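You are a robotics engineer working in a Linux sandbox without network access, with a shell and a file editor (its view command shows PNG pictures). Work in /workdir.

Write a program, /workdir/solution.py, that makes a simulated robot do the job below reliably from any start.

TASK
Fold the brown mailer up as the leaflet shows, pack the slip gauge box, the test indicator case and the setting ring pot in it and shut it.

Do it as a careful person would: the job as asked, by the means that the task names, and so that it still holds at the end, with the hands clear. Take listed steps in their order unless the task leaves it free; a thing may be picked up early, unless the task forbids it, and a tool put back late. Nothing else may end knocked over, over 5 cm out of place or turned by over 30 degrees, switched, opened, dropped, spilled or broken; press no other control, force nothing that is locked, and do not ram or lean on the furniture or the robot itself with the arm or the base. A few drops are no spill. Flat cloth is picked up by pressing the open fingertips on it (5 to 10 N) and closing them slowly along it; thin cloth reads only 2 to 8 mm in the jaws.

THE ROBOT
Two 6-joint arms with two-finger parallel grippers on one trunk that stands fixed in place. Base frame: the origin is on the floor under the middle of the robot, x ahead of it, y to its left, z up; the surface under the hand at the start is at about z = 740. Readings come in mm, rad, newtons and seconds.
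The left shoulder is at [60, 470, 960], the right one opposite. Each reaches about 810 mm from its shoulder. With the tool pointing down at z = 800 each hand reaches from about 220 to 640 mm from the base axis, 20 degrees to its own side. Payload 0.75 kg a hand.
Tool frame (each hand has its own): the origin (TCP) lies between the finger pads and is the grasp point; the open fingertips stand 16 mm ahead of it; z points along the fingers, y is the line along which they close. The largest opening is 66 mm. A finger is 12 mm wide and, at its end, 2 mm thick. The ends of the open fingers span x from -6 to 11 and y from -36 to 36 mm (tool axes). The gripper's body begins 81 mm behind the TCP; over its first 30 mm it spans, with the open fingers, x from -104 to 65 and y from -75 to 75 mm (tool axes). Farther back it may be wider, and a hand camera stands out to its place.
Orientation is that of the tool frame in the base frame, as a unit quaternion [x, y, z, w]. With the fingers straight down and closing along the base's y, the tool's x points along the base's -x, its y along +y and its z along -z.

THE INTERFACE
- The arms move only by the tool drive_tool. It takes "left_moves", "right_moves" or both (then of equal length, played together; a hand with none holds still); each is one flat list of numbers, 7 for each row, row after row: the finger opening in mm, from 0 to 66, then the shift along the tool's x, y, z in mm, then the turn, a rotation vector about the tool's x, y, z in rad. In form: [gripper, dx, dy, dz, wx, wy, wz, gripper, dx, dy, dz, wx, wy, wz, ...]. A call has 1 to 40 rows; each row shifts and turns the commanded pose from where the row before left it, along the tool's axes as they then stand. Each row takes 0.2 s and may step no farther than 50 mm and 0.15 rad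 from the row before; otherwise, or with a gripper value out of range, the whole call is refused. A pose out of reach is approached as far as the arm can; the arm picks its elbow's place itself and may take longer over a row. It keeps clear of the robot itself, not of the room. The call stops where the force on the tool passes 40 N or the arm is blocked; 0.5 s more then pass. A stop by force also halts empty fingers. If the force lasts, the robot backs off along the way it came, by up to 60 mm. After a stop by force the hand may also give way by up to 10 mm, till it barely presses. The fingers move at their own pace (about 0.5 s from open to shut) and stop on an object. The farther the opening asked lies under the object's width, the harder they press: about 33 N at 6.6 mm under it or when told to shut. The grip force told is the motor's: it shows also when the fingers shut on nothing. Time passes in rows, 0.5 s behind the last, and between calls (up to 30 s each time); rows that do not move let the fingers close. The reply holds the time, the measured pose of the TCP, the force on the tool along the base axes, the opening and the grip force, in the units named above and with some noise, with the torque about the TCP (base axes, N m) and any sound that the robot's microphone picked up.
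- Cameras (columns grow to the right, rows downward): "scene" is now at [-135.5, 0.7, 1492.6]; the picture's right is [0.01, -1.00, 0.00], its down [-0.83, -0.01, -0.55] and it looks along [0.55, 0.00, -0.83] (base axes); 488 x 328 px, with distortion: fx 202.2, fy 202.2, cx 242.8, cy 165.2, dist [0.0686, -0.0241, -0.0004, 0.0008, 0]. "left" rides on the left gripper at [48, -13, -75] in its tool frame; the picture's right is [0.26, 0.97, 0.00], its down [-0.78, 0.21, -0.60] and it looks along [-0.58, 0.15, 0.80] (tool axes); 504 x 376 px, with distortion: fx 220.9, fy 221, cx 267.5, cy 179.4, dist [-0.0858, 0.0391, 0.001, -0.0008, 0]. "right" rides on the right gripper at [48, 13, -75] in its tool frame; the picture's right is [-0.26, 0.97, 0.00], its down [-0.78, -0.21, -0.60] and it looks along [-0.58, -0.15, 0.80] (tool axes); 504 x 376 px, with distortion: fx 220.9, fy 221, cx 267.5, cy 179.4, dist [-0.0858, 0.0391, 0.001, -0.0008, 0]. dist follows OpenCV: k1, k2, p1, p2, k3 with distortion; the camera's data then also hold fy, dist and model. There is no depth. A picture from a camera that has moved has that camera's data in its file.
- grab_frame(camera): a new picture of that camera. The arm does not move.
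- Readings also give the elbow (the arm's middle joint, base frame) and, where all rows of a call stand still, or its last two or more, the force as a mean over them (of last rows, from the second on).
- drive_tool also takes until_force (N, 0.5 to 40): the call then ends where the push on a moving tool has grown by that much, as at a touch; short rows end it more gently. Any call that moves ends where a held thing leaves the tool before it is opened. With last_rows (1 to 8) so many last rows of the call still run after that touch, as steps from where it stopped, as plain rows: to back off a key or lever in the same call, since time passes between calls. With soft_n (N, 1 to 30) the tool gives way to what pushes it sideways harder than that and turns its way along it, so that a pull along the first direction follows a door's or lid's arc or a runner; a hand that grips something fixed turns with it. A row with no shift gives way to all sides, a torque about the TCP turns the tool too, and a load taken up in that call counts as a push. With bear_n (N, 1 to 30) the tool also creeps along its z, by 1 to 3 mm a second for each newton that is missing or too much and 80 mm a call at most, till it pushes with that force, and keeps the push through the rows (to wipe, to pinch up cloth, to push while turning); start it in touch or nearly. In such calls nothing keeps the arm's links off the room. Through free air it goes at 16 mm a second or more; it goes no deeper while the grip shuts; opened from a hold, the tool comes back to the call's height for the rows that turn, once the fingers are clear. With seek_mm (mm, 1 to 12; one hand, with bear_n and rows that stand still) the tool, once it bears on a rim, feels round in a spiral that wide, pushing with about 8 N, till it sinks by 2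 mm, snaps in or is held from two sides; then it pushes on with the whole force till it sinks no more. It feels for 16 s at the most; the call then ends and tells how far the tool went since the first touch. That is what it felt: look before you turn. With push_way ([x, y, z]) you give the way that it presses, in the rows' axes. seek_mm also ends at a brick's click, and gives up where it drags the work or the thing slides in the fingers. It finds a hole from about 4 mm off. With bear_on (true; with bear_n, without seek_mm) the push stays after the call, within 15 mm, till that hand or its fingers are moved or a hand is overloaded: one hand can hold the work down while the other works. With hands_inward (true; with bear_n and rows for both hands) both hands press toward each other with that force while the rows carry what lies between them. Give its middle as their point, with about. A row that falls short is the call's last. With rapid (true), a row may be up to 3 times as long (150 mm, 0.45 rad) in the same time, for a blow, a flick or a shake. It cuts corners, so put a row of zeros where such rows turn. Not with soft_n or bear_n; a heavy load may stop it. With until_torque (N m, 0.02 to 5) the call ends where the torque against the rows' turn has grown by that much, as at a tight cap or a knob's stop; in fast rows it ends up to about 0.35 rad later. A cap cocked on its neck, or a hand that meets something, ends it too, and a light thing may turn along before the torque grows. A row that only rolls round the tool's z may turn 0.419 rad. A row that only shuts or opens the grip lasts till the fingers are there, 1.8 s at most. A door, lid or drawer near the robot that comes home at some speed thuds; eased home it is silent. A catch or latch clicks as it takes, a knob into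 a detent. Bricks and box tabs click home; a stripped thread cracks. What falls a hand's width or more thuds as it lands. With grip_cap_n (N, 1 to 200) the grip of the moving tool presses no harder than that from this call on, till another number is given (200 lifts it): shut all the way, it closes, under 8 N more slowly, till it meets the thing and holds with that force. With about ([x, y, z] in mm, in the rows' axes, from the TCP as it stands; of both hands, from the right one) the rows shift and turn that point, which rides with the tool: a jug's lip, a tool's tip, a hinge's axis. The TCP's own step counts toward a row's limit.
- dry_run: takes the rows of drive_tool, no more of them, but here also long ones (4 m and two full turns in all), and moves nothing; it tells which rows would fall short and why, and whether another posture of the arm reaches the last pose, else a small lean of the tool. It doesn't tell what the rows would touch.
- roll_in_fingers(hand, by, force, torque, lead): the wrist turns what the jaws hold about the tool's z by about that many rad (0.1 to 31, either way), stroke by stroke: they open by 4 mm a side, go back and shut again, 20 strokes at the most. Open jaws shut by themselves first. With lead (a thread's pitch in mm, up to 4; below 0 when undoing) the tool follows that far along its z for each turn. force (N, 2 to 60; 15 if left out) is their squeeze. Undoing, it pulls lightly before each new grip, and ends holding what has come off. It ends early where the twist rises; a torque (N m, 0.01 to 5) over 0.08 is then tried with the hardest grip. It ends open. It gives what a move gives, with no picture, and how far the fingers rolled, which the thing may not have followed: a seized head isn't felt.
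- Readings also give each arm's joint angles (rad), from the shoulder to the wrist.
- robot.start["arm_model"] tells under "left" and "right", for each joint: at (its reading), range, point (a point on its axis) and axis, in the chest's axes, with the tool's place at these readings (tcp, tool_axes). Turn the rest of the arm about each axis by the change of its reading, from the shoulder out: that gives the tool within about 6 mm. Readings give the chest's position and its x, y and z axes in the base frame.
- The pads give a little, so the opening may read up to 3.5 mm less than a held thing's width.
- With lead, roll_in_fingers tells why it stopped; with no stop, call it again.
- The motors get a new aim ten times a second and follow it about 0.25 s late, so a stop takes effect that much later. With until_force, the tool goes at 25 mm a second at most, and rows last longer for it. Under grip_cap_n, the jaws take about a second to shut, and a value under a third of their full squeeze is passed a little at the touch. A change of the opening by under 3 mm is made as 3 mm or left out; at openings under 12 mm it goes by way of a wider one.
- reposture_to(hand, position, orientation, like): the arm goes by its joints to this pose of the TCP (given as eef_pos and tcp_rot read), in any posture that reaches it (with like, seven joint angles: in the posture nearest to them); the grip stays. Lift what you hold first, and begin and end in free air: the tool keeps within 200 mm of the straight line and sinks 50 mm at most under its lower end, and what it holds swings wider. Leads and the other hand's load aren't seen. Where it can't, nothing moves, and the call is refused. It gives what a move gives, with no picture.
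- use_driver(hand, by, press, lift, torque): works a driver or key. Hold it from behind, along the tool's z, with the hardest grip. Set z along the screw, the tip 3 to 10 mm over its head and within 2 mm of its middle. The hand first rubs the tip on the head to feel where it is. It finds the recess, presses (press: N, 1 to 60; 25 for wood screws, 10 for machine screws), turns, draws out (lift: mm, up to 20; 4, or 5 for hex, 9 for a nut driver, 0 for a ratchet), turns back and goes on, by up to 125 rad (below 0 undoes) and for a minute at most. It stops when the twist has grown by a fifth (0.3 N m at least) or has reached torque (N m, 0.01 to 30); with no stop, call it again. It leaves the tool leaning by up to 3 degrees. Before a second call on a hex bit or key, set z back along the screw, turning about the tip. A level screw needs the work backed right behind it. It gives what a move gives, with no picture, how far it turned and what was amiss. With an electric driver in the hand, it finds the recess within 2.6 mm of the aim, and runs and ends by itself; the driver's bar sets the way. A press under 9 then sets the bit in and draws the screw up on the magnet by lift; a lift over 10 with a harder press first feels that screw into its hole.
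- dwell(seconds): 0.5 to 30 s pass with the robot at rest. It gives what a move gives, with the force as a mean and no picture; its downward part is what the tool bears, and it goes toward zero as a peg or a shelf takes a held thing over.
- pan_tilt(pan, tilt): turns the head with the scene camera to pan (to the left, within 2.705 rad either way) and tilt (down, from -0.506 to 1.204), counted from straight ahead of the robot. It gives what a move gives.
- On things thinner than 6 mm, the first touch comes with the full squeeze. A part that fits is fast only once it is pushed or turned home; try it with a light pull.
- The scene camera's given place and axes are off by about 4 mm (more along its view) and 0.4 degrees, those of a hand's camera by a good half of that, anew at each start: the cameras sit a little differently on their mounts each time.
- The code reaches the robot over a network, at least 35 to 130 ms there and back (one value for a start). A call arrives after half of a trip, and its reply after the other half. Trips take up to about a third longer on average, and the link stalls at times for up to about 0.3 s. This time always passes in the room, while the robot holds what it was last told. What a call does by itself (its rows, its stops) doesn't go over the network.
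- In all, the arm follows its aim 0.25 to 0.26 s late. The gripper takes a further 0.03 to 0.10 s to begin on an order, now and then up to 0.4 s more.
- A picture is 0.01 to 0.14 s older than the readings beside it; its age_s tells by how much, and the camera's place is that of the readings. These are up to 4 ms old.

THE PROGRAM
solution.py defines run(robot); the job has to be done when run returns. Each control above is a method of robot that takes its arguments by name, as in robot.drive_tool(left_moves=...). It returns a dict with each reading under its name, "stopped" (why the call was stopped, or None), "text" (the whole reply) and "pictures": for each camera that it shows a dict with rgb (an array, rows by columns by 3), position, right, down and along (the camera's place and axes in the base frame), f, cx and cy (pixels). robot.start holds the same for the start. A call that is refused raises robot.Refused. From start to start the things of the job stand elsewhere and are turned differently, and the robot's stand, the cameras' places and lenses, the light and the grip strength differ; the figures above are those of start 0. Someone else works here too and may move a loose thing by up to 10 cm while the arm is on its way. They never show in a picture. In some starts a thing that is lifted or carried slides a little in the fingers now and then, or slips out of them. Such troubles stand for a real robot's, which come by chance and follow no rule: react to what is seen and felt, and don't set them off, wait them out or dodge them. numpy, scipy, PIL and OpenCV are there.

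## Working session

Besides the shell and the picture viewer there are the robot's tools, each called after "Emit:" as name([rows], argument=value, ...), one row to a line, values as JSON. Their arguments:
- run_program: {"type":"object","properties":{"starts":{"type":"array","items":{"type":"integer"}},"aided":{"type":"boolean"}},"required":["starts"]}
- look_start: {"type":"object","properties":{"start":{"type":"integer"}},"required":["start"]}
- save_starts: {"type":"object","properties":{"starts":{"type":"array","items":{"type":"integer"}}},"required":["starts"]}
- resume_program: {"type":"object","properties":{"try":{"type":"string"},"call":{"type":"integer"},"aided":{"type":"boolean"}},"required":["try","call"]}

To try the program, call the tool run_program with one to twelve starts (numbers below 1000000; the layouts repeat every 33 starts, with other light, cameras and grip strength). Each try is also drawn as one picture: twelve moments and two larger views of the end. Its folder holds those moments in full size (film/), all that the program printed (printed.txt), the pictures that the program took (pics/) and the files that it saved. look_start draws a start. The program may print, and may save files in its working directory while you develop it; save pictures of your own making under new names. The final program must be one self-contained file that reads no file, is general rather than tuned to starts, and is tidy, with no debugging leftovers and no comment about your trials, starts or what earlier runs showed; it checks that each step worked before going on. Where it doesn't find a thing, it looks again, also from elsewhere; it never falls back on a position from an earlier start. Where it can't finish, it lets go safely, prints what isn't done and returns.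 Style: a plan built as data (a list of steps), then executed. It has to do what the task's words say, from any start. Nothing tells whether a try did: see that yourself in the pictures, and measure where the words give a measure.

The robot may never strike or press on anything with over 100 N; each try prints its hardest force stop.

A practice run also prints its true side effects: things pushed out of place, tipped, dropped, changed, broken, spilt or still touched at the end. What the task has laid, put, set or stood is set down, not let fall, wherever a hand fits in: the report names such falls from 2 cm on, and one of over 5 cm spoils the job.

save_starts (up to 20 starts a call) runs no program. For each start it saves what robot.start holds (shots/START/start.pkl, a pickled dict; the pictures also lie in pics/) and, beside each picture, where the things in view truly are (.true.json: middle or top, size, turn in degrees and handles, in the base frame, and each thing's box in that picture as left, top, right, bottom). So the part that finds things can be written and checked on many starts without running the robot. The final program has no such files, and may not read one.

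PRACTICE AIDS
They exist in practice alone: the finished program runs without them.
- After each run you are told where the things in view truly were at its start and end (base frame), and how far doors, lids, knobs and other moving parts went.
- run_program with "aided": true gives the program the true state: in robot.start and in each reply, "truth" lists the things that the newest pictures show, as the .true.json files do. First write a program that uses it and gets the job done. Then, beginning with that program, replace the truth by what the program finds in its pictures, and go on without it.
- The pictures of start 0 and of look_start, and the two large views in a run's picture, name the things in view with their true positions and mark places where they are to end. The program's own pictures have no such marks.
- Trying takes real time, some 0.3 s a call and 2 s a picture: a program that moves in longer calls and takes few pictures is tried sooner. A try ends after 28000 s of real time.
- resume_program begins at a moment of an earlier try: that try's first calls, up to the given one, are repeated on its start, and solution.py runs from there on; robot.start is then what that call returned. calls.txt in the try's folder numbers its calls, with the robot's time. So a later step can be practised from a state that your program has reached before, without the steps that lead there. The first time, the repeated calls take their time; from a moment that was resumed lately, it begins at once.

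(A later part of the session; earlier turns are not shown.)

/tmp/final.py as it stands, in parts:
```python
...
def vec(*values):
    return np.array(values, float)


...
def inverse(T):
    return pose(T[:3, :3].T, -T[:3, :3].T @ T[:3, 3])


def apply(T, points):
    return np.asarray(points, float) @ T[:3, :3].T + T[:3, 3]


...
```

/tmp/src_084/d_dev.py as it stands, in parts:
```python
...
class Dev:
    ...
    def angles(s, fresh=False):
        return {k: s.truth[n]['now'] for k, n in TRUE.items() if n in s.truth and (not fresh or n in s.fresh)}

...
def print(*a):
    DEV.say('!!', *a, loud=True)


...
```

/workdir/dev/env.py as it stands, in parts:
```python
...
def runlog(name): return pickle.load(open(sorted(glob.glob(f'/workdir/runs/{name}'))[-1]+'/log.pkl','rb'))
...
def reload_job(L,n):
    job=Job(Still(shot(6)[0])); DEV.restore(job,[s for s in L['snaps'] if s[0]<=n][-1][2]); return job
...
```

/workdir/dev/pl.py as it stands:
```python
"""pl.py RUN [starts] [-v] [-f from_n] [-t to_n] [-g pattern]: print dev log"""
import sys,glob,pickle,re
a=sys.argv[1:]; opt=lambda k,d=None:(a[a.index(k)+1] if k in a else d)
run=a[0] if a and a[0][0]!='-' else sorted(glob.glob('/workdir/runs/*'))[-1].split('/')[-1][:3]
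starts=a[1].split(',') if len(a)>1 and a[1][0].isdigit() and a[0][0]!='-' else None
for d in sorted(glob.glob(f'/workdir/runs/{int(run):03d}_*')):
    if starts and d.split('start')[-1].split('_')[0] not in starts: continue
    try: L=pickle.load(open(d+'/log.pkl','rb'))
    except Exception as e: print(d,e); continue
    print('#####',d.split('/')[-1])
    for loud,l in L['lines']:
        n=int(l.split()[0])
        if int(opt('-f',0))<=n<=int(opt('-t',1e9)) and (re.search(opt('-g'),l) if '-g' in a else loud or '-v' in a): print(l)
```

View /tmp/m.png

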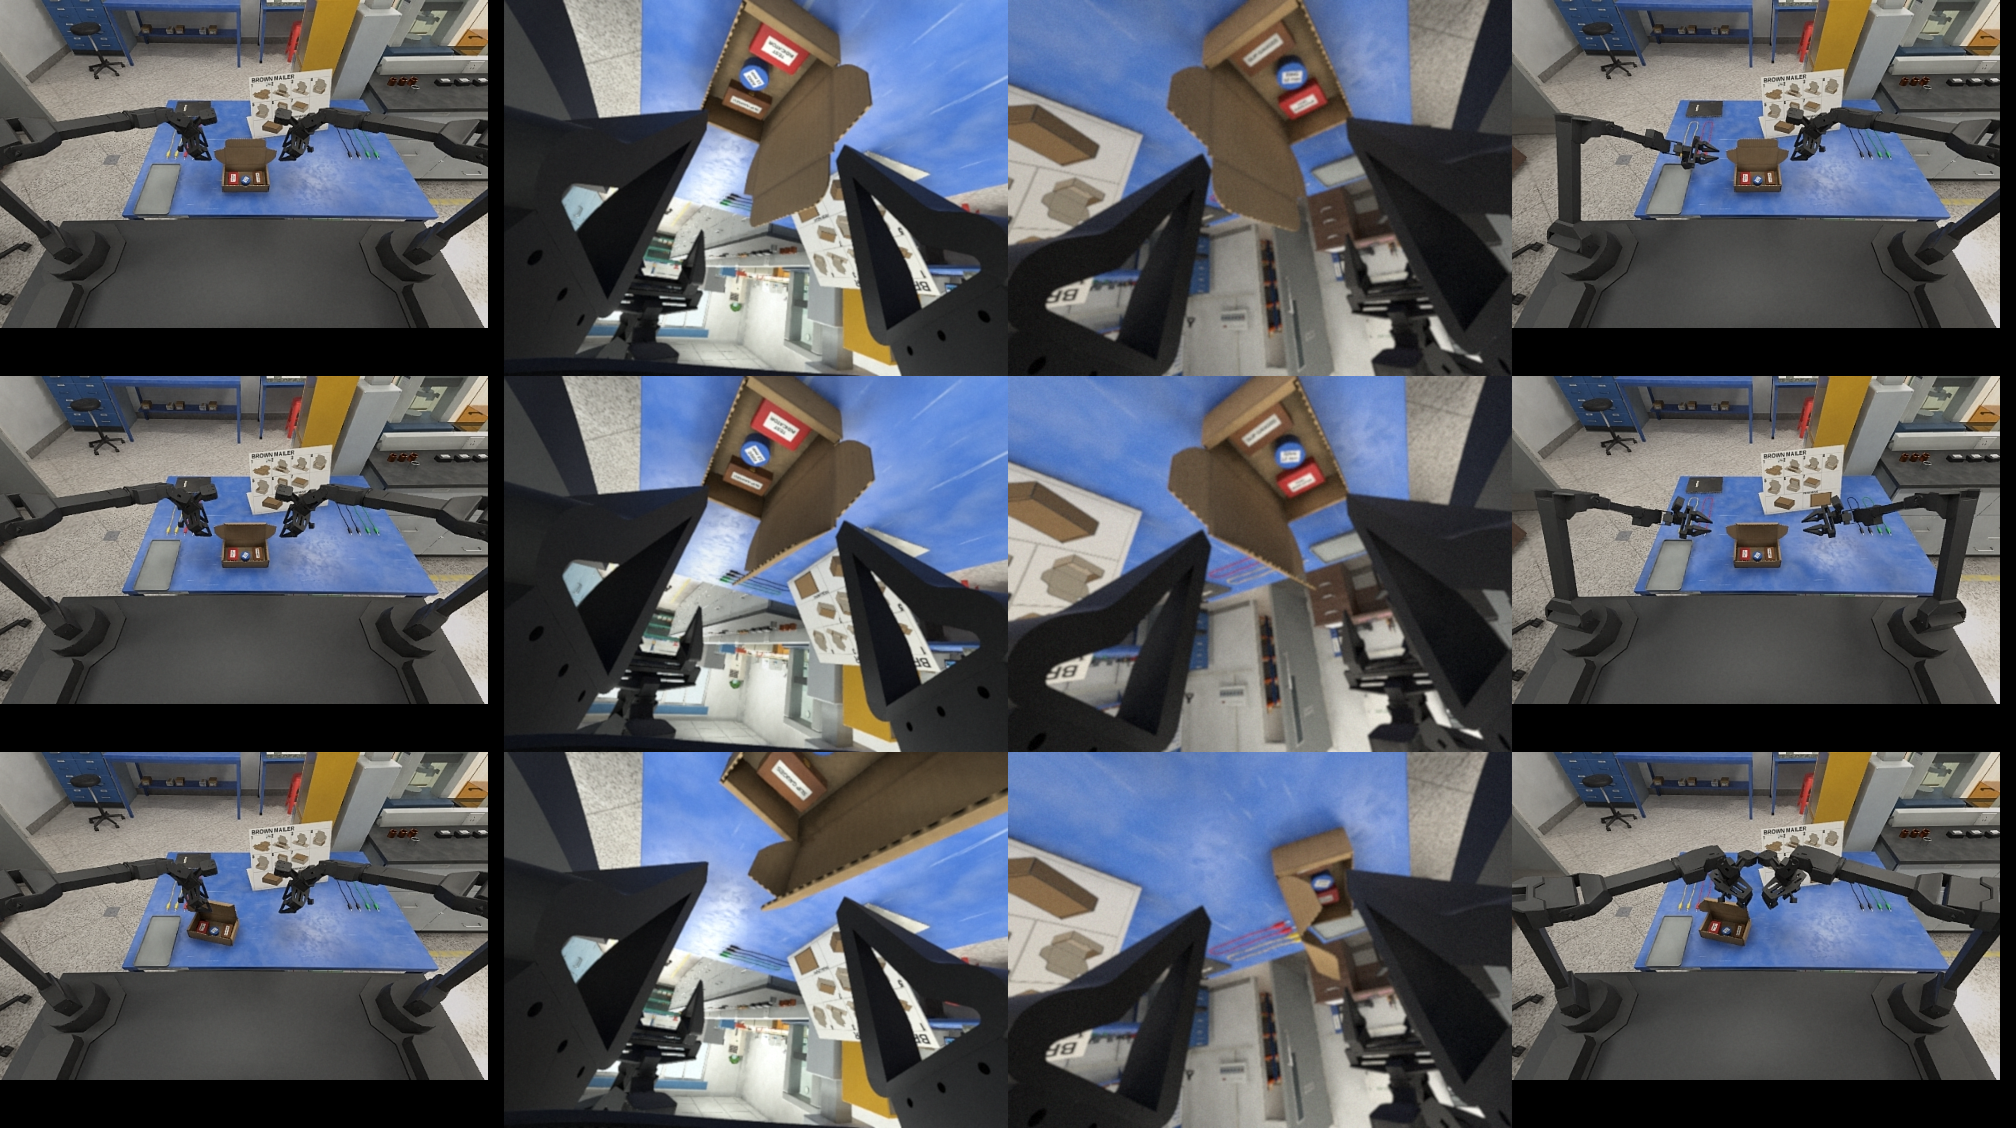

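```bash
cd /workdir; for r in 084 083 082; do python3 dev/pl.py $r -v -g ' (w112|L46|off) |####' | cut -c1-190; done
```

```text
##### 084_start100
564  off l -133,44,112 e-0,2,1 F-1,-2,2 g23.8 box0,0,-0 tNone 
565  w112 l -77,37,124 e-1,3,1 F0,2,-2 g34.4 box0,0,-0 tNone 
566  L46 l -74,-2,96 e3,-1,0 F-2,1,3 g34.6 box0,0,-0 tNone 
##### 084_start101
509  off l -133,42,113 e-0,0,1 F-1,-2,1 g24.0 box0,0,0 tNone 
510  w112 l -76,35,124 e0,2,2 F-0,3,-2 g34.8 box0,0,0 tNone 
511  L46 l -73,-5,95 e4,-3,-0 F0,1,2 g35.0 box0,0,0 tNone 
##### 084_start102
494  off l -134,43,112 e-1,0,1 F-1,-2,2 g24.0 box0,0,-0 tNone 
495  w112 l -77,37,124 e-1,3,2 F-0,2,-2 g34.5 box0,0,-0 tNone 
496  L46 l -73,-4,96 e4,-3,1 F-1,2,4 g34.8 box0,0,-0 tNone 
##### 084_start103
514  off l -133,46,111 e-0,1,-0 F-1,-2,1 g24.0 box0,0,0 tNone 
515  w112 l -79,39,125 e-2,3,2 F-2,1,-2 g34.3 box0,0,0 tNone 
516  L46 l -74,-1,98 e3,-1,2 F-2,1,4 g34.3 box0,0,0 tNone 
##### 084_start104
561  off l -132,44,113 e1,0,1 F-0,-3,1 g23.8 box0,0,-0 tNone 
562  w112 l -77,38,123 e-1,3,0 F-1,3,-1 g34.3 box0,0,-0 tNone 
563  L46 l -73,-3,96 e3,-3,0 F-1,1,4 g34.7 box0,0,-0 tNone 
##### 084_start105
553  off l -132,46,113 e1,1,1 F0,-2,1 g23.8 box0,0,-0 tNone 
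554  w112 l -76,37,125 e1,1,3 F0,3,-1 g35.0 box0,0,-0 tNone 
555  L46 l -74,-2,97 e3,-3,1 F-1,2,3 g35.0 box0,0,-0 tNone 
##### 084_start106
504  off l -133,45,111 e0,1,-0 F-1,-3,2 g24.0 box0,0,-0 tNone 
505  w112 l -75,38,124 e2,3,2 F1,3,-1 g40.6 box0,0,-0 tNone 
506  L46 l -74,4,107 e2,5,11 F-0,2,12 g40.3 box0,0,-0 tNone 
##### 084_start107
497  off l -133,44,113 e0,0,1 F-1,-4,2 g23.8 box0,0,-0 tNone 
498  w112 l -78,38,124 e-1,3,2 F-0,3,-2 g34.7 box0,0,-0 tNone 
499  L46 l -73,-3,97 e3,-3,1 F-1,1,4 g34.7 box0,0,-0 tNone 
##### 084_start108
499  off l -134,46,113 e-1,1,2 F-0,-3,2 g23.9 box0,0,-0 tNone 
500  w112 l -77,38,124 e-1,2,1 F-1,3,-2 g34.0 box0,0,-0 tNone 
501  L46 l -74,-3,96 e3,-3,-0 F0,1,3 g34.2 box0,0,-0 tNone 
##### 084_start109
507  off l -134,44,112 e-1,1,0 F-1,-3,2 g23.9 box0,0,-0 tNone 
508  w112 l -78,39,123 e-2,4,0 F-2,2,-1 g34.6 box0,0,-0 tNone 
509  L46 l -73,-2,96 e3,-1,-0 F-2,1,3 g34.6 box0,0,-0 tNone 
##### 084_start110
505  off l -133,45,113 e-0,1,2 F-1,-3,2 g23.8 box0,0,-0 tNone 
506  w112 l -78,38,124 e-1,3,1 F-1,3,-3 g34.6 box0,0,-0 tNone 
507  L46 l -73,-3,97 e4,-3,1 F-2,1,2 g34.8 box0,0,-0 tNone 
##### 083_start47
502  off l -134,45,113 e-1,1,2 F-1,-3,2 g24.0 box-3,3,-1 t0 L=9 lfe=90 lw=61 lo=90 lt=80 li=100 rfe=90 rw=58 ro=90 rt=80 ri=99
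503  w112 l -78,39,125 e-2,4,3 F-1,3,-2 g34.8 box-3,3,-1 t0 L=5 T=51 lfe=90 lw=114 lo=90 lt=80 li=100 rw=111 ro=90 rt=80 ri=99
504  L46 l -74,-1,97 e3,-1,1 F-1,1,3 g34.8 box-2,-2,-1 t0 L=37 lfe=90 lw=119 lo=90 lt=80 li=100 rfe=90 rw=115 ro=90 rt=80 ri=99
##### 083_start56
514  off l -133,44,112 e0,1,1 F-1,-2,2 g23.8 box-2,4,-1 t0 B=90 L=10 T=52 lw=61 lo=90 lt=79 li=100 rw=59 ro=90 rt=80 ri=99
515  w112 l -78,38,124 e-1,4,2 F-3,2,-1 g35.0 box-2,4,-1 t0 B=90 L=6 T=52 lw=115 lo=90 lt=79 li=100 rw=112 ro=90 rt=80 ri=99
516  L46 l -72,-3,96 e4,-2,1 F-2,1,3 g35.2 box-2,-4,-0 t0 F=90 L=38 T=51 lw=121 lo=90 lt=79 li=100 rw=116 ro=90 rt=80 ri=99
##### 083_start57
189 !! break the front and back creases: the front edge has slipped off the finger
537  off l -134,44,113 e-1,0,1 F-0,-2,1 g23.8 box-1,4,-1 t0 L=9 T=52 lw=61 lo=90 lt=80 li=99 rfe=90 rw=60 ro=90 rt=80 ri=99
538  w112 l -77,37,124 e-0,3,1 F1,4,-2 g34.6 box-1,4,-1 t0 L=6 T=52 lw=116 lo=90 lt=80 li=99 rfe=90 rw=113 ro=90 rt=80 ri=99
539  L46 l -74,-3,96 e3,-2,0 F-1,2,3 g34.6 box-1,-2,-1 t0 L=39 T=52 lw=120 lo=90 lt=80 li=99 rfe=90 rw=116 ro=90 rt=80 ri=99
##### 083_start58
495  off l -134,47,112 e-1,1,1 F-1,-2,2 g23.9 box-1,3,-0 t0 L=8 T=52 lw=61 lo=90 lt=80 li=100 rfe=90 rw=60 ro=90 rt=80 ri=99
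496  w112 l -78,39,124 e-1,2,1 F0,4,-2 g34.0 box-1,3,-0 t0 L=6 T=52 lw=114 lo=90 lt=80 li=100 rfe=90 rw=116 ro=90 rt=80 ri=99
497  L46 l -74,-1,97 e3,-2,1 F-1,2,3 g34.0 box-0,-5,1 t0 L=37 T=52 lw=118 lo=90 lt=80 li=100 rfe=90 rw=120 ro=90 rt=80 ri=99
##### 083_start60
512  off l -134,44,113 e-1,2,2 F-0,-2,1 g23.8 box-1,1,1 t0 L=10 lw=59 lo=90 lt=80 li=99 rfe=90 rw=61 ro=90 rt=80 ri=100
513  w112 l -75,35,124 e1,1,2 F-0,2,-1 g34.6 box-1,1,1 t0 L=7 T=52 lw=118 lo=90 lt=80 li=99 rfe=90 rw=113 ro=90 rt=80 ri=100
514  L46 l -72,-6,94 e5,-4,-1 F-0,1,3 g34.6 box-1,-4,2 t0 L=40 T=52 lw=121 lo=90 lt=80 li=99 rfe=90 rw=117 ro=90 rt=80 ri=100
##### 083_start61
498  off l -134,44,113 e-1,1,2 F-1,-3,2 g23.8 box-2,4,-0 t0 L=9 T=52 lw=61 lo=90 lt=80 li=99 rfe=90 rw=60 ro=90 rt=80 ri=99
499  w112 l -76,36,124 e0,2,2 F-1,3,-1 g34.4 box-2,4,-0 t0 L=7 T=52 lw=118 lo=90 lt=80 li=99 rfe=90 rw=110 ro=90 rt=80 ri=99
500  L46 l -73,-4,96 e4,-3,1 F-2,2,3 g34.4 box-2,-4,-0 t0 L=39 T=52 lw=122 lo=90 lt=80 li=99 rfe=90 rw=117 ro=90 rt=80 ri=99
##### 083_start64
509  off l -133,42,112 e-0,0,1 F-0,-2,2 g23.8 box-3,3,-1 t0 B=90 L=10 T=51 lw=61 lo=90 lt=80 li=100 rw=58 ro=90 rt=80 ri=99
510  w112 l -79,36,124 e-2,3,2 F-0,3,-2 g34.7 box-3,3,-1 t0 B=90 L=6 T=51 lw=115 lo=90 lt=80 li=100 rw=112 ro=90 rt=80 ri=99
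511  L46 l -73,-5,96 e3,-3,1 F-1,2,3 g34.7 box-3,-3,-1 t0 F=90 L=39 T=51 lw=122 lo=90 lt=80 li=100 rw=114 ro=90 rt=80 ri=99
##### 083_start69
507  off l -133,45,113 e-0,2,1 F-1,-2,2 g23.8 box-2,4,-1 t0 L=9 lw=61 lo=90 lt=80 li=99 rw=58 ro=90 rt=80 ri=99
508  w112 l -77,39,126 e-0,4,4 F-1,3,-2 g34.7 box-2,4,-1 t0 B=90 L=6 T=51 lw=115 lo=90 lt=80 li=99 rw=111 ro=90 rt=80 ri=99
509  L46 l -73,-2,97 e3,-2,1 F-1,3,3 g34.7 box-1,-4,-0 t0 F=90 L=37 T=51 lw=120 lo=90 lt=80 li=99 rw=116 ro=90 rt=80 ri=99
##### 083_start72
##### 083_start73
498  off l -133,43,112 e0,0,1 F-0,-2,1 g23.7 box-2,4,-1 t0 L=9 T=52 lw=61 lo=90 lt=81 li=98 rfe=90 rw=59 ro=90 rt=80 ri=99
499  w112 l -77,38,127 e-1,3,4 F-1,3,-2 g34.9 box-2,4,-1 t0 L=6 T=52 lw=114 lo=90 lt=81 li=98 rfe=90 rw=111 ro=90 rt=80 ri=99
500  L46 l -73,-3,96 e4,-2,0 F-0,2,3 g35.1 box-2,-3,-0 t0 L=38 T=51 lw=119 lo=90 lt=81 li=98 rfe=90 rw=116 ro=90 rt=80 ri=99
```

```bash
cd /workdir; python3 - <<'E'
exec(open('dev/env.py').read())
for name in ('084_start106','084_start107'):
    L=runlog(name)
    s=[s for s in L['snaps'] if s[1].startswith('fold the wings')][0]
    job=reload_job(L,s[0]); B=inverse(job.rig.frame)
    print(name, job.place, {k:round(v) for k,v in job.angles.items()})
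    for n,nm,k,r,_,_ in L['log']:
        if s[0]<n<s[0]+33 and 'left_eef_pos' in r:
            out=[]
            for a in ('left','right'):
                out.append('%s F%s g%.1f gf%.0f'%(np.round(apply(B,vec(*r[a+'_eef_pos']))), np.round(B[:3,:3]@vec(*r[a+'_wrist_force'])), r[a+'_grip_width'], r[a+'_gripper_force']))
            print(n-s[0],nm[:6],'LR'[('left_moves' not in k)] if nm=='drive_tool' else '', *out, r['stopped'], [l for l in r['text'].split('\n') if 'heard' in l])
E
```

```text
084_start106 [398.6 -12.7 -89.7] {'front': 87, 'back': 88, 'lid': 4, 'tuck': 48, 'left front ear': 93, 'left back ear': 83, 'left wing': 0, 'left outer': 90, 'left top': 86, 'left inner': 101, 'right front ear': 94, 'right back ear': 82, 'right wing': 0, 'right outer': 90, 'right top': 87, 'right inner': 101}
1 drive_ L [-136.  -23.  232.] F[ 0.  1. -1.] g43.8 gf0 [132. -29. 238.] F[-2.  2. -1.] g65.9 gf0 None []
2 repost  [-200.   52.  150.] F[ 1. -0.  1.] g43.8 gf0 [132. -29. 238.] F[-2.  1.  0.] g65.9 gf0 None []
3 drive_ R [-201.   52.  149.] F[ 0. -1.  1.] g43.8 gf0 [132. -29. 238.] F[-1.  3. -0.] g43.8 gf0 None []
4 repost  [-201.   52.  149.] F[1. 0. 1.] g43.8 gf0 [204.  65. 160.] F[-0. -1.  2.] g43.8 gf0 None []
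6 drive_ L [-111.   50.  120.] F[-2. -3.  1.] g43.8 gf0 [115.  65. 131.] F[ 1. -3.  2.] g43.8 gf0 None []
7 drive_ L [-111.   52.  120.] F[-2. -3.  1.] g1.9 gf26 [115.  66. 130.] F[ 2. -4.  2.] g1.9 gf26 None []
8 drive_ L [-111.   44.  119.] F[-3. -4.  7.] g1.9 gf26 [116.  59. 129.] F[-0. -1.  5.] g1.9 gf26 None []
9 drive_ L [-77.  33. 124.] F[-3. -0.  0.] g1.9 gf26 [110.  45. 124.] F[ 2. -3.  1.] g1.9 gf26 None []
10 dwell  [-77.  33. 123.] F[-2. -1. -0.] g1.9 gf26 [109.  46. 124.] F[ 2. -1.  1.] g1.9 gf26 None []
11 drive_ L [-95.  25. 118.] F[ 2.  1. -4.] g1.9 gf26 [111.  36. 120.] F[ 1. -1.  2.] g1.9 gf26 None []
12 drive_ L [-96.  36. 122.] F[ 1.  1. -5.] g1.9 gf26 [ 89.  32. 117.] F[ 3. -3.  0.] g1.9 gf26 None []
13 dwell  [-96.  36. 124.] F[ 1.  0. -5.] g1.9 gf26 [ 88.  33. 118.] F[ 3. -1.  2.] g1.9 gf26 None []
14 drive_ L [-96.  26. 118.] F[1. 1. 2.] g1.9 gf26 [109.  35. 120.] F[-3.  2.  0.] g1.9 gf26 None []
15 drive_ L [-95.  26. 118.] F[1. 1. 1.] g24.0 gf0 [109.  36. 123.] F[-2.  1. -4.] g24.0 gf0 None []
16 drive_ L [-146.   40.  119.] F[-1. -3.  2.] g24.0 gf0 [151.  54. 128.] F[ 1. -3.  2.] g24.0 gf0 None []
17 drive_ L [-87.  32. 133.] F[ 1.  3. -1.] g40.6 gf26 [ 90.  45. 143.] F[ 1.  3. -2.] g34.2 gf0 None []
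18 drive_ L [-85.  -5. 115.] F[-0.  2. 12.] g40.3 gf25 [ 89.   5. 115.] F[-0.  3.  4.] g34.9 gf2 None []
19 drive_ R [-85.  -6. 115.] F[-2.  2. 12.] g40.3 gf25 [153.  12. 113.] F[-1.  3. -4.] g38.1 gf0 None []
20 drive_ R [-85.  -6. 115.] F[-1.  2. 14.] g40.3 gf25 [ 25.   1. 180.] F[1. 1. 2.] g0.0 gf21 None []
21 drive_ R [-84.  -7. 115.] F[ 1.  2. 14.] g40.0 gf24 [ 26.   6. 148.] F[-1.  3.  5.] g0.0 gf20 None []
22 drive_ L [-207.  -36.  137.] F[ 0.  2. -0.] g38.4 gf1 [ 25.   1. 143.] F[-0. -0.  1.] g0.0 gf20 stopped in row 6 (left hand): the held thing left the tool; the commanded pose is now the measured one []
23 drive_ L [-208.  -38.  137.] F[1. 3. 1.] g38.4 gf1 [ 25.   1. 139.] F[ 0. -0.  1.] g0.0 gf20 None []
24 drive_ R [-208.  -38.  137.] F[2. 2. 0.] g38.4 gf0 [ 26.   0. 120.] F[-1.  1.  2.] g0.0 gf20 None []
25 drive_ R [-208.  -38.  137.] F[1. 1. 0.] g38.4 gf0 [26.  0. 96.] F[0. 1. 1.] g0.0 gf20 None []
26 dwell  [-208.  -38.  137.] F[1. 2. 0.] g38.4 gf0 [27. -0. 95.] F[ 1. -0.  2.] g0.0 gf21 None []
27 drive_ R [-208.  -38.  137.] F[1. 2. 1.] g38.4 gf0 [ 26.  -0. 199.] F[-0. -0. -3.] g0.0 gf20 None []
28 drive_ R [-208.  -38.  137.] F[0. 2. 0.] g38.4 gf0 [ 25.  -0. 201.] F[-1.  2. -1.] g65.9 gf0 None []
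29 repost  [-208.  -38.  137.] F[ 0.  0. -0.] g38.4 gf1 [128. -27. 237.] F[-3.  4. -1.] g65.9 gf0 None []
30 drive_ L [-208.  -38.  137.] F[ 0.  1. -0.] g65.9 gf0 [128. -27. 237.] F[-3.  3. -0.] g65.9 gf0 None []
31 repost  [-136.  -22.  232.] F[ 1.  0. -2.] g65.9 gf0 [129. -28. 237.] F[-2.  3. -0.] g65.9 gf0 None []
32 dwell  [-135.  -23.  233.] F[ 1.  2. -1.] g65.9 gf0 [129. -28. 237.] F[-2.  2. -1.] g65.9 gf0 None []
084_start107 [399.1 -14.6 -90.3] {'front': 89, 'back': 88, 'lid': 4, 'tuck': 48, 'left front ear': 93, 'left back ear': 88, 'left wing': 0, 'left outer': 90, 'left top': 83, 'left inner': 102, 'right front ear': 92, 'right back ear': 86, 'right wing': 0, 'right outer': 90, 'right top': 87, 'right inner': 102}
1 drive_ L [-142.  -33.  228.] F[ 1.  1. -0.] g43.9 gf0 [129. -35. 235.] F[-2.  2. -1.] g66.0 gf0 None []
2 repost  [-204.   58.  141.] F[1. 0. 1.] g43.9 gf0 [129. -36. 236.] F[-2.  1. -1.] g66.0 gf0 None []
3 drive_ R [-204.   58.  140.] F[0. 1. 1.] g43.9 gf0 [129. -36. 236.] F[-1.  1. -1.] g43.9 gf0 None []
4 repost  [-204.   57.  140.] F[-1.  1.  1.] g43.9 gf0 [199.  61. 158.] F[-1.  1.  1.] g43.9 gf0 None []
6 drive_ L [-117.   57.  110.] F[-2. -3.  2.] g43.9 gf0 [111.  60. 128.] F[ 2. -3.  1.] g43.9 gf0 None []
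7 drive_ L [-117.   58.  110.] F[-2. -2.  3.] g1.9 gf32 [111.  62. 128.] F[ 3. -4.  3.] g1.9 gf32 None []
8 drive_ L [-116.   50.  109.] F[-3. -5.  8.] g1.9 gf33 [112.  53. 127.] F[ 1. -2.  6.] g1.9 gf34 None []
9 drive_ L [-69.  36. 118.] F[-3. -2. -1.] g1.9 gf34 [104.  38. 123.] F[ 1. -1.  2.] g1.9 gf32 None []
10 dwell  [-69.  36. 118.] F[-2. -1.  2.] g1.9 gf33 [104.  39. 123.] F[ 2. -1.  1.] g1.9 gf33 None []
11 drive_ L [-94.  23. 108.] F[ 3.  2. -4.] g1.9 gf33 [106.  29. 119.] F[-1.  1.  3.] g1.9 gf33 None []
12 drive_ L [-95.  31. 112.] F[ 1. -1. -5.] g1.9 gf33 [ 83.  28. 118.] F[ 2. -1.  0.] g1.9 gf33 None []
13 dwell  [-95.  32. 114.] F[-0.  0. -5.] g1.9 gf33 [ 83.  28. 118.] F[2. 1. 2.] g1.9 gf32 None []
14 drive_ L [-95.  24. 108.] F[1. 1. 1.] g1.9 gf33 [104.  29. 119.] F[-2.  2. -0.] g1.9 gf32 None []
15 drive_ L [-94.  22. 108.] F[ 2. -1.  1.] g23.8 gf0 [104.  30. 120.] F[-2.  2. -4.] g23.8 gf0 None []
16 drive_ L [-150.   43.  109.] F[-1. -4.  2.] g23.8 gf0 [145.  47. 126.] F[ 1. -2.  1.] g23.8 gf0 None []
17 drive_ L [-95.  39. 123.] F[-0.  3. -2.] g34.7 gf1 [ 87.  39. 139.] F[ 1.  3. -2.] g34.3 gf0 None []
18 drive_ L [-89. -12.  93.] F[-1.  1.  4.] g34.7 gf1 [ 86.  -4. 108.] F[2. 1. 2.] g34.3 gf0 None []
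19 drive_ R [-88. -13.  92.] F[-1.  1.  4.] g34.7 gf1 [150.   5. 112.] F[-1.  2. -3.] g38.4 gf0 None []
20 drive_ R [-88. -13.  92.] F[-1.  2.  3.] g34.9 gf2 [ 20.  -6. 181.] F[-1.  1.  1.] g0.0 gf23 None []
21 drive_ R [-88. -14.  92.] F[-2.  1.  1.] g34.7 gf1 [ 20.  -3. 146.] F[-1.  1.  2.] g0.0 gf23 None []
22 drive_ L [-211.  -34.  126.] F[ 1.  2. -3.] g37.6 gf0 [ 21.  -3. 144.] F[-1.  2.  3.] g0.0 gf23 None []
23 drive_ R [-211.  -35.  127.] F[-0.  1. -2.] g37.6 gf0 [ 22.  -1. 126.] F[0. 3. 4.] g0.0 gf23 None []
24 drive_ R [-211.  -35.  127.] F[ 1.  2. -3.] g37.6 gf0 [ 23.   1. 104.] F[-1.  2.  4.] g0.0 gf23 None []
25 dwell  [-212.  -35.  127.] F[ 0.  2. -3.] g37.6 gf0 [ 23.   1. 103.] F[0. 2. 5.] g0.0 gf24 None []
26 drive_ R [-212.  -35.  127.] F[ 0.  2. -2.] g37.6 gf0 [ 22.  -5. 200.] F[-1. -0. -3.] g0.0 gf24 None []
27 drive_ R [-211.  -36.  127.] F[ 1.  1. -2.] g37.6 gf0 [ 21.  -4. 203.] F[-1.  2. -0.] g66.0 gf0 None []
28 repost  [-212.  -36.  128.] F[-0.  1. -2.] g37.6 gf0 [128. -34. 235.] F[-3.  3. -0.] g66.0 gf0 None []
29 drive_ L [-211.  -37.  127.] F[-0.  0. -2.] g65.6 gf0 [128. -34. 235.] F[-3.  2. -0.] g66.0 gf0 None []
30 repost  [-143.  -32.  224.] F[-0. -0. -2.] g65.6 gf0 [128. -34. 235.] F[-3.  2.  0.] g66.0 gf0 None []
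31 dwell  [-143.  -32.  225.] F[ 1.  1. -2.] g65.6 gf0 [128. -34. 235.] F[-1.  3. -1.] g66.0 gf0 None []
```

```bash
cd /workdir; cat src/p3_mailer.py; grep -n "def at_flap" -B22 -A22 src/p6_fold.py
```

```text
# -------------------------------------------------------------------------------------- the mailer

CARD = 3.0
SIDES = {-1: 'left', 1: 'right'}
Panel = namedtuple('Panel', 'parent point axis outline')


def mailer_panels():
    """The flat blank: each panel with its parent, its crease and its outline."""
    def across(parent, y, half):
        return Panel(parent, vec(0, y, CARD / 2), X * np.sign(y),
                     vec(*half, *((-u, v) for u, v in half[::-1] if u)))

    def along(parent, side, x, outline):
        return Panel(parent, vec(side * x, 0, CARD / 2), -side * Y, vec(*outline) * (side, 1))

    panels = {
        'base': across(None, 1, [(98, -56.5), (98, 56.5)]),
        'front': across('base', -56.5, [(0, -98.6), (7.6, -101.4), (11.3, -109.6), (95, -109.6),
                                        (95, -56.5)]),
        'back': across('base', 56.5, [(95, 56.5), (95, 109.5)]),
        'lid': across('back', 109.5, [(87, 109.5), (87, 219)]),
        'tuck': across('lid', 219, [(82, 219), (82, 246), (80, 253), (76, 259), (70, 263.2),
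                                    (63, 265.2)])}
    ear = vec((95, 59.3), (146.7, 63), (146.7, 92), (123, 105.2), (95, 107.7))
    wing = [(87, 112.7), (99, 116.2), (106, 122), (114, 130.6), (122, 142.6), (130.6, 158.6),
            (130.6, 196.9), (87, 212.4)]
    inner = [(158.2, 53.5), (208.6, 50.5), (208.6, 40), (211.2, 39), (211.2, 20), (208.6, 19)]
    for s, side in SIDES.items():
        panels.update({
            f'{side} front ear': along('front', s, 95, ear * (1, -1)),
            f'{side} back ear': along('back', s, 95, ear),
            f'{side} wing': along('lid', s, 87, wing),
            f'{side} outer': along('base', s, 98.3, [(98.3, -56.5), (151.3, -56.5), (151.3, 56.5),
                                                     (98.3, 56.5)]),
            f'{side} top': along(f'{side} outer', s, 151.3, [(151.3, -54), (158.2, -54), (158.2, 54),
                                                             (151.3, 54)]),
            f'{side} inner': along(f'{side} top', s, 158.2, inner + [(u, -v) for u, v in inner[::-1]])})
    return panels


PANELS = mailer_panels()
CREASES = list(PANELS)[1:]
LOCKED_WALL = (90, 80, 99)
WALL_SHAPES = ((0, 0, 0), (25, 5, 5), (48, 15, 15), (52, 45, 45), LOCKED_WALL)


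def named(side, *parts):
    return [f'{SIDES[side]} {part}' for part in parts]


def folded(angles, place=np.eye(4)):
    """Each panel's frame (in which it has the flat blank's coordinates) at given crease angles."""
    frames = {'base': place}
    for name in CREASES:
        parent, point, axis, _ = PANELS[name]
        angle = angles.get(name, 0)
        frames[name] = frames[parent] @ hinged(point, axis, angle) if angle else frames[parent]
    return frames


def card_distance(frames, points):
    distances = []
    for name, frame in frames.items():
        p, outline = apply(inverse(frame), points), PANELS[name].outline
        distances.append(norm(p - np.clip(p, (*outline.min(0), 0), (*outline.max(0), CARD))))
    return np.min(distances, 0)


def carries(crease, panel):
    """Whether a panel turns with a crease."""
    return panel == crease or panel != 'base' and carries(crease, PANELS[panel].parent)


def boxed_in(crease, angles):
    """Whether a crease is held by the box: a wing's under the lowered lid, or a rolled wall's."""
    if 'top' in crease:
        return min(angles[crease], angles[crease.replace('top', 'outer')]) > 75
    return 'wing' in crease and angles['lid'] > 50


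def rim_points():
    """Points along all outlines: the number of the panel, the place and the outward direction."""
    rows = []
    loops = [(i, panel.outline, 1) for i, panel in enumerate(PANELS.values())]
    for i, loop, sense in loops + [(0, slot, -1) for slot in SLOTS]:
        sense *= np.sign(cv2.contourArea(np.float32(loop), True))
        for a, b in zip(loop, np.roll(loop, -1, 0)):
            count, (dx, dy) = max(1, round(norm(b - a) / 6)), sense * unit(b - a)
            rows += [(i, *a + (b - a) * (k + 0.5) / count, CARD / 2, dy, -dx, 0) for k in range(count)]
    rows = vec(*rows)
    return rows[:, 0].astype(int), rows[:, 1:4], rows[:, 4:]


def panel_map():
    """The flat blank as a picture of panel numbers, two pixels to the mm."""
    numbers = np.full((1120, 1120), -1, np.int16)
    for i, loop in [*enumerate(panel.outline for panel in PANELS.values()), *((-1, s) for s in SLOTS)]:
        cv2.fillPoly(numbers, [np.int32(np.round((loop + 280) * 2))], i)
    return numbers


SLOTS = [vec((-2.6, -11.7), (2.6, -11.7), (2.6, 11.7), (-2.6, 11.7)) + (x, y)
         for x in (-91.3, 91.3) for y in (-30, 30)]
RIM_PANELS, RIM_POINTS, RIM_NORMALS = rim_points()
PANEL_MAP = panel_map()
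PANEL_DEPTH = ndimage.distance_transform_edt(ndimage.binary_closing(PANEL_MAP >= 0, iterations=8)) / 2
CARRIED = np.array([[carries(crease, panel) for panel in PANELS] for crease in CREASES])
ALL_PANELS = np.ones(len(PANELS), bool)


def inside_blank(points):
    """How far points lie inside the rim of the flat blank."""
    return ndimage.map_coordinates(PANEL_DEPTH, (points[:, 1::-1].T + 280) * 2, order=0)


def meetings(frames, eye, points):
    """For each panel and point, the share of the way from the eye at which the panel is met."""
    T = vec(*map(inverse, frames.values()))
    start, rays = (T[:, :3, :3] @ eye + T[:, :3, 3])[..., None], T[:, :3, :3] @ (points - eye).T
    shares = []
    for height in (0, CARD):
        share = (height - start[:, 2]) / (rays[:, 2] + 1e-9)
        u, v = (np.clip((start[:, i] + share * rays[:, i] + 280.25) * 2, 0, 1119).astype(int)
                for i in (0, 1))
        met = (PANEL_MAP[v, u] == np.arange(len(T))[:, None]) & (share > 0)
        shares.append(np.where(met, share, np.inf))
    return np.minimum(*shares)
379-
380-        def push(angle, moment, gap=0):
381-            frame = job.frames(**{f'right {wall} ear': angle})[f'right {wall} ear']
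382-            T = aim(apply(frame, (138, end * 74.5, -2 - gap)), azimuth, 42, 90, side=s)
383-            return Way(T, vec(s, 1, 1) * frame[:3, 2] * moment / 43)
384-        arm.travel(at(150, 105, 45), 0)
385-        arm.move(at(128, 100, 19), at(128, 85, 19))
386-        arm.move(*(push(a, 70 * soft(a, 0, 15)) for a in (*range(0, 136, 15), 145)))
387-        DEV.st('ear', arm)  #dev
388-        job.rig.wait(SETTING_TIME)
389-        arm.move(*(push(a, a - 80) for a in (130, 110, 95, 80)), push(70, 0, 30))
390-        DEV.st('rest', arm)  #dev
391-        job.angles[f'{SIDES[s]} {wall} ear'] = 90
392-    leave_front(job, arm.other)
393-
394-
395-def flap_frame(job, side, lid, y=168):
396-    """A frame on the crease of a wing (side -1 or 1) or the tuck flap (0): x outward, z the way it folds."""
397-    point = (87 * side, y, CARD / 2) if side else (5, 219, CARD / 2)
398-    return job.frames(lid=lid)['lid'] @ twist(np.radians(90 - 90 * side) * UP, point)
399-
400-
401:def at_flap(frame, lean, camera, u, n=0, grip=0, turn=0, force=ZERO):
402-    """A hand that straddles a flap from its free edge, the tip of the finger on its inside at u, n."""
403-    T = with_finger(tool(ZERO, vec(-cos(lean), sin(lean), 0), camera * Y), UP, grip, vec(u, 0, n))
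404-    return Way(frame @ hinged(ZERO, -Y, turn) @ T, force, grip)
405-
406-
407-def square_back(job, arm):
408-    """Takes the lid by a wing and stands the back wall upright; the crease's friction keeps it so."""
409-    def wing(u, grip=0, y=176):
410-        return at_flap(flap_frame(job, -arm.side, job.angles['lid'], y), 40 * arm.side, arm.side, u, grip / 2, grip)
411-    arm.travel(wing(75, 50, 215).pose, 50)
412-    arm.move(wing(24, 50))
413-    pinch(arm, 'the wing')
414-    job.angles['back'] = 91
415-    arm.move(wing(24), step=8, settle=2)
416-    DEV.st('square', arm)  #dev
417-    arm.set_grip(30)
418-    arm.move(wing(75, 30, 215))
419-
420-
421-def at_wall(s, x, z, lean, tilt, grip, force=(0, 0), outer=False):
422-    """A hand astride a side wall, with the tip of its inner or outer finger at x, z."""
423-    T = twist(np.radians(lean * s) * Y) @ aim(ZERO, 90, 90 - tilt)
```

```bash
cd /workdir; cat src/p2_arms.py
```

```text
# ---------------------------------------------------------------------------------------- the arms

LOW = vec(-3.05, -1.815, 0.035, -3.05, -1.83, -3.05)
HIGH = vec(3.05, 1.22, 3.106, 3.05, 2.199, 3.05)
ELBOW = vec(59.55, 0, 300)
FOREARM, HAND = 300.0, 199.7
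MASSES = vec(0, 0.79, 0.32, 0.41, 0.11, 0.85)
MASS_CENTRES = vec((0, 0, 0), (20, 0, 200), (0, 0, 105), (0, 0, 50), (0, 0, 45), (-15, 0, -100))
COMPLIANCE = vec(15, 3.3, 3.8, 10, 7, 40) / 1000
FINGER_BALLS = ((3, 2, 10, 6), (0, 6, -6, 11), (-2, 11, -28, 18), (-5, 15, -58, 25))
HAND_BALLS = [(-5, y, -97, 34) for y in (-50, -17, 17, 50)] + [
    (-72, 0, -130, 42), (42, 0, -91, 33), (0, 0, -135, 46), (0, 0, -190, 46)]

# A point of a path: the tool's pose, the force that it is to exert there, and the finger opening.
Way = namedtuple('Way', 'pose force grip', defaults=(ZERO, None))


def stand_distance(points):
    return np.hypot(np.maximum(points[..., 0] - 165, 0), np.maximum(points[..., 2] - 850, 0))


class Arm:
    """One arm: its kinematics, its calibration and where it has been sent."""

    def __init__(self, rig, name, side):
        self.rig, self.name, self.side = rig, name, side
        self.shoulder = vec(60, 470 * side, 960)
        self.lens_mount = tool(vec(47.7, -12.7 * side, -75), vec(-0.5764, 0.153 * side, 0.8027),
                               vec(0.2566 * side, 0.9665, 0), ZERO) @ twist(-0.0015 * X)
        self.offsets = np.zeros(6)      # the true joint angles less their readings
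        self.mount_error = np.eye(4)
        self.grip = 66.0
        self.rest()

    def links(self, q):
        s = self.side
        joints = ((-s * UP, self.shoulder), (Y, ZERO), (Y, ELBOW), (-s * UP, 200 * UP),
                  (Y, (FOREARM - 200) * UP), (-s * UP, HAND * UP))
        frames = [twist(axis * angle, at) for (axis, at), angle in zip(joints, q)]
        return list(itertools.accumulate(frames, np.matmul))

    def forward(self, q):
        return self.links(q)[-1]

    def solve(self, T, near=None, wrist=1):
        """The joint angles for a pose: those nearest to given ones, or with the wrist bent one way."""
        w = T[:3, 3] - HAND * T[:3, 2] - self.shoulder
        upper = norm(ELBOW)
        c = (w @ w - upper ** 2 - FOREARM ** 2) / (2 * upper * FOREARM)
        if abs(c) > 1:
            return None
        yaw, bend, lead = np.arctan2(w[1], w[0]), np.arccos(c), np.arctan2(ELBOW[0], ELBOW[2])
        lift = (np.arctan2(norm(w[:2]), w[2]) - lead
                - np.arctan2(FOREARM * np.sin(bend), upper + FOREARM * c))
        M = (twist(yaw * UP) @ twist((lift + bend + lead) * Y)).T @ T
        s = self.side
        both = [vec(-s * yaw, lift, bend + lead, -s * np.arctan2(k * M[1, 2], k * M[0, 2]),
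                    k * np.arccos(np.clip(M[2, 2], -1, 1)), -s * np.arctan2(k * M[2, 1], -k * M[2, 0]))
                for k in (wrist, -wrist)]
        return both[0] if near is None else min(both, key=lambda q: np.abs(q - near).sum())

    def margin(self, q):
        """How far true joint angles are from their limits and from the stretched arm."""
        if q is None:
            return -1.0
        q = q - self.offsets
        return min((q - LOW).min(), (HIGH - q).min(), q[2] - 0.4)

    def can(self, *poses, wrist=1):
        """Whether the hand can go through poses one after the other, with some room at its joints."""
        joints = [self.solve(self.rig.frame @ T, wrist=wrist) for T in poses]
        return min(map(self.margin, joints)) > 0.08 and np.abs(np.diff(joints, axis=0)).max() < 1.5

    def loads(self, q, force=ZERO):
        """For each joint: its sag, its lag by friction, and how far it yields to a force at the tip."""
        links = self.links(q)
        s = self.side
        axes = vec(*(T[:3, 1] if i in (1, 2, 4) else -s * T[:3, 2] for i, T in enumerate(links)))
        origins = vec(*(T[:3, 3] for T in links))
        moments = vec(*(m * apply(T, c) for m, T, c in zip(MASSES, links, MASS_CENTRES)))
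        levers = np.cumsum(moments[::-1], 0)[::-1] - np.cumsum(MASSES[::-1])[::-1, None] * origins
        weight = (np.cross(levers / 1000, -9.81 * UP) * axes).sum(1)
        return vec(vec(1, 0, 8, 0, 0, 1) + vec(0, 2.3, 0, 10, 8, 40) * weight,
                   vec(1.7, 5 + 1.1 * abs(weight[1]), 6.4, 3.8, 4, 2.2),
                   COMPLIANCE * (np.cross(axes, apply(links[-1], TIP) - origins) @ force)) / 1000

    def aim_for(self, q, force):
        """The command under which the soft joints rest at q while the tip exerts a force."""
        sag, lag, give = self.loads(q, force)
        self.drag = np.clip(self.drag + (q + give - self.strained) / 0.002, -1, 1)
        self.q, self.force, self.strained = q, force, q + give
        self.command = self.forward(self.strained + self.drag * lag - sag + self.trim)
        return self.command

    def holding_command(self):
        """The command that the robot takes after a stop: the one that keeps the arm where it is."""
        q = self.reading()
        return self.forward(q - self.loads(q)[0])

    def reading(self):
        """The joint readings, refined by the reading of the tool's position."""
        reply = self.rig.reply
        q = np.delete(vec(*reply[self.name + '_joint angles']), 2)
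        finer = self.solve(pose(self.forward(q)[:3, :3], reply[self.name + '_eef_pos']), q)
        return q if finer is None or np.abs(finer - q).max() > 0.006 else finer

    def rest(self):
        """Takes the measured pose for the commanded one, as the robot does after a stop."""
        self.q = self.strained = self.reading()
        self.drag, self.trim, self.force = np.zeros(6), np.zeros(6), ZERO
        self.command, self.adrift = self.holding_command(), True

    def learn(self, share=1.0):
        """Corrects the coming commands by how far the arm now rests from where it was sent."""
        self.trim = self.trim + share * (self.q - self.reading())

    @property
    def goal(self):
        return inverse(self.rig.frame) @ self.forward(self.q + self.offsets)

    @property
    def at(self):
        return inverse(self.rig.frame) @ self.forward(self.reading() + self.offsets)

    @property
    def width(self):
        return self.rig.reply[self.name + '_grip_width']

    @property
    def held_up(self):
        """How far above its goal the hand has come to rest."""
        return (self.at - self.goal)[2, 3]

    @property
    def felt(self):
        return norm(vec(*self.rig.reply[self.name + '_wrist_force']))

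    @property
    def other(self):
        return self.rig.right if self.side > 0 else self.rig.left

    def balls(self, q, grip):
        """Balls (x, y, z, radius) that cover the hand and the forearm."""
        links = self.links(q)
        fingers = [(x, k * (grip / 2 + y), z, r) for k in (-1, 1) for x, y, z, r in FINGER_BALLS]
        hand, forearm = vec(*fingers, *HAND_BALLS), vec(*((0, 0, z, 42) for z in range(0, 241, 60)))
        hand[:, :3], forearm[:, :3] = apply(links[5], hand[:, :3]), apply(links[2], forearm[:, :3])
        return np.vstack([hand, forearm])

    def move(self, *ways, grip=None, **options):
        if grip is not None:
            self.grip = grip
        self.rig.move({self: ways}, **options)

    def set_grip(self, grip):
        """Opens or shuts the fingers where the hand stands and gives the opening that they reach."""
        self.move(Way(self.goal, self.rig.frame[:3, :3].T @ self.force), grip=grip, settle=3)
        return self.width

    def jump(self, q):
        """Goes by the joints to true joint angles; this also sets the command absolutely."""
        self.trim, self.adrift = np.zeros(6), False
        T = self.aim_for(q - self.offsets, ZERO)
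        self.rig.call('reposture_to', hand=self.name, position=T[:3, 3].tolist(),
                      orientation=Rotation.from_matrix(T[:3, :3]).as_quat().tolist(),
                      like=np.insert(self.q, 2, 0).tolist())

    def raised(self, q, height):
        """Joint angles on the way straight up from q, drawn in where the arm would be too short."""
        T, path = self.forward(q), [q]
        inward = unit((self.shoulder - T[:3, 3]) * (1, 1, 0))
        for z in np.arange(30, height + 1, 30):
            options = (self.solve(shifted(T, z * UP + d * inward), path[-1]) for d in (0, z / 2))
            step = next((o for o in options if self.margin(o) > 0 and abs(o - path[-1]).max() < 0.5
                         and o[4] * np.sign(q[4]) > min(0.15, abs(q[4]))), None)
            if step is None:
                return None
            path.append(step)
        return path

    def route(self, goal, grip):
        """A way to true joint angles that keeps clear: up, across by the joints, and down."""
        start = self.q + self.offsets
        other = self.other.balls(self.other.q + self.other.offsets, self.other.grip)
        ups = {h: self.raised(start, h) for h in (0, 60, 120, 210)}
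        downs = {h: self.raised(goal, h) for h in (0, 60, 120, 210)}
        aside = self.solve(aim((300, 330 * self.side, 1060), -25 * self.side, 70))
        best, best_room = None, -8
        for up, down, detour in sorted(itertools.product(ups, downs, (0, 400)), key=sum):
            if ups[up] is None or downs[down] is None:
                continue
            across = [ups[up][-1], *([aside] if detour else []), downs[down][-1]]
            steps = (np.linspace(a, b, 14)[1:] for a, b in zip(across, across[1:]))
            path = np.vstack([ups[up], *steps, downs[down][::-1]])
            balls = vec(*(self.balls(q, grip) for q in path))
            room = self.rig.room(balls, other)
            gone = np.r_[0, np.cumsum(norm(np.diff(balls[..., :3], axis=0)).mean(1))]
            wanted = np.minimum(20, np.minimum(room[0] + gone / 6, room[-1] + (gone[-1] - gone) / 6) - 3)
            if (room - wanted).min() > best_room:
                best, best_room = (ups[up], across, downs[down][::-1]), (room - wanted).min()
            if best_room >= 0:
                break
        if best is None:
            raise Setback(f'the {self.name} hand has no clear way')
        return best

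    def travel(self, T, grip=None, wrist=1):
        """Goes through free air to a pose."""
        goal = self.solve(self.rig.frame @ T, wrist=wrist)
        if self.margin(goal) < 0:
            raise Setback(f'the {self.name} hand cannot reach')
        grip = self.grip if grip is None else grip
        up, across, down = self.route(goal, max(grip, self.grip, self.width))
        self.trim = np.zeros(6)
        pending = up[1:]
        for a, b in zip(across, across[1:]):
            if a[4] * b[4] > 0 and min(abs(a[4]), abs(b[4])) > 0.25:
                A, B = self.forward(a), self.forward(b)
                rows = max(norm(turn_of(inverse(A) @ B)) / 0.2, norm((A - B)[:3, 3]) / 60,
                           np.abs(a - b).max() / 0.22)
                pending += list(np.linspace(a, b, int(rows) + 2)[1:])
            else:
                self.follow(pending, grip)
                self.jump(b)
                pending = []
        self.follow(pending + down[1:], grip)

    def follow(self, path, grip):
        if path or grip != self.grip:
            poses = [inverse(self.rig.frame) @ self.forward(q) for q in path]
            self.move(*poses or [self.goal], grip=grip, step=42, turn=0.13)


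class Rig:
    """Both arms. Paths are given in the frame self.frame."""

    def __init__(self, robot):
        self.robot, self.reply = robot, robot.start
        self.frame = np.eye(4)
        self.obstacles = []     # functions that give the distance of points from a thing
        self.clicks = 0
        self.left, self.right = Arm(self, 'left', 1), Arm(self, 'right', -1)
        self.arms = (self.left, self.right)

    def call(self, name, **arguments):
        try:
            reply = getattr(self.robot, name)(**arguments)
        except self.robot.Refused as refusal:
            for arm in self.arms:
                arm.rest()
            raise Setback(f'refused: {refusal}')
        DEV.called(self, name, arguments, reply)  #dev
        if 'left_eef_pos' in reply:
            self.reply = reply
        self.clicks += sum(line.count('click') for line in reply['text'].splitlines() if 'heard' in line)
        return reply

    def wait(self, seconds):
        self.call('dwell', seconds=seconds)

    def room(self, balls, other=np.zeros((1, 4))):
        """For each set of balls, its least distance from the bench, the stand, obstacles and other balls."""
        centres = balls[..., :3]
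        distances = [centres[..., 2] - BENCH - 15, stand_distance(centres),
                     (norm(centres[..., None, :] - other[:, :3]) - other[:, 3]).min(-1)]
        distances += [distance(centres) for distance in self.obstacles]
        return (np.min(distances, 0) - balls[..., 3]).min(-1)

    def commands(self, paths, step, turn):
        """For each row, each arm's opening and commanded pose; the arms keep in time."""
        rows = []
        for i in range(max(map(len, paths.values()))):
            legs, count = {}, 1
            for arm, ways in paths.items():
                way = ways[min(i, len(ways) - 1)]
                way = way if isinstance(way, Way) else Way(way)
                a = Way(arm.forward(arm.q + arm.offsets), arm.force, arm.grip)
                b = Way(self.frame @ way.pose, self.frame[:3, :3] @ way.force,
                        arm.grip if way.grip is None else way.grip)
                legs[arm] = a, b
                count = max(count, norm((a.pose - b.pose)[:3, 3]) / step, norm(a.force - b.force) / 4,
                            norm(turn_of(inverse(a.pose) @ b.pose)) / turn)
            done = 0
            while done < 1 - 1e-9:
                for part in (1, 2, 4, 8, 16):
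                    share = min(1, done + 1 / np.ceil(count - 1e-6) / part)
                    joints = {arm: arm.solve(between(a.pose, b.pose, share), arm.q)
                              for arm, (a, b) in legs.items()}
                    for arm, q in joints.items():
                        if arm.margin(q) < 0:
                            raise Setback(f'the {arm.name} hand cannot follow its path')
                    if all(abs(q - arm.offsets - arm.q).max() < 0.25 for arm, q in joints.items()):
                        break
                done = share
                for arm, (a, b) in legs.items():
                    arm.grip = a.grip + (b.grip - a.grip) * share
                    arm.aim_for(joints[arm] - arm.offsets, a.force + (b.force - a.force) * share)
                rows.append({arm: (arm.grip, arm.command) for arm in self.arms})
        return rows

    def move(self, paths, step=34.0, turn=0.11, settle=0, carrying=False):
        """Moves one or both arms along lists of poses or Ways."""
        before = {arm: dict(vars(arm)) for arm in self.arms}
        try:
            rows = self.commands(paths, step, turn)
        except Setback:
            for arm in self.arms:
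                vars(arm).update(before[arm])
            raise
        rows += rows[-1:] * settle
        told, moving = {arm: before[arm]['command'] for arm in self.arms}, list(paths)
        while rows:
            moves, sent = {arm.name + '_moves': [] for arm in moving}, []
            while rows and len(sent) < 40:
                changes = {arm: inverse(told[arm]) @ rows[0][arm][1] for arm in moving}
                size = max(max(norm(T[:3, 3]) / 49, norm(turn_of(T)) / 0.145) for T in changes.values())
                for arm, change in changes.items():
                    change = between(np.eye(4), change, 1 / max(1, np.ceil(size)))
                    told[arm] = told[arm] @ change
                    numbers = (np.clip(rows[0][arm][0], 0, 66), *change[:3, 3], *turn_of(change))
                    moves[arm.name + '_moves'] += map(float, numbers)
                sent.append(rows.pop(0) if size <= 1 else rows[0])
            reply = self.call('drive_tool', **moves)
            stopped = reply['stopped'] or ''
            shortfalls = vec((0, 0), *re.findall(r'short by ([\d.]+) mm and ([\d.]+) rad', reply['text']))
            if 'left the tool' in stopped and not carrying:
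                rows = sent[int(re.search(r'row (\d+)', stopped)[1]) - 1:] + rows
                told, moving = {arm: arm.holding_command() for arm in self.arms}, self.arms
            elif stopped or (shortfalls > (5, 0.09)).any():
                for arm in self.arms:
                    arm.rest()
                raise Setback(stopped.split(';')[0] or 'a pose was out of reach')
            if stopped or shortfalls.any():
                self.left.adrift = self.right.adrift = True
```

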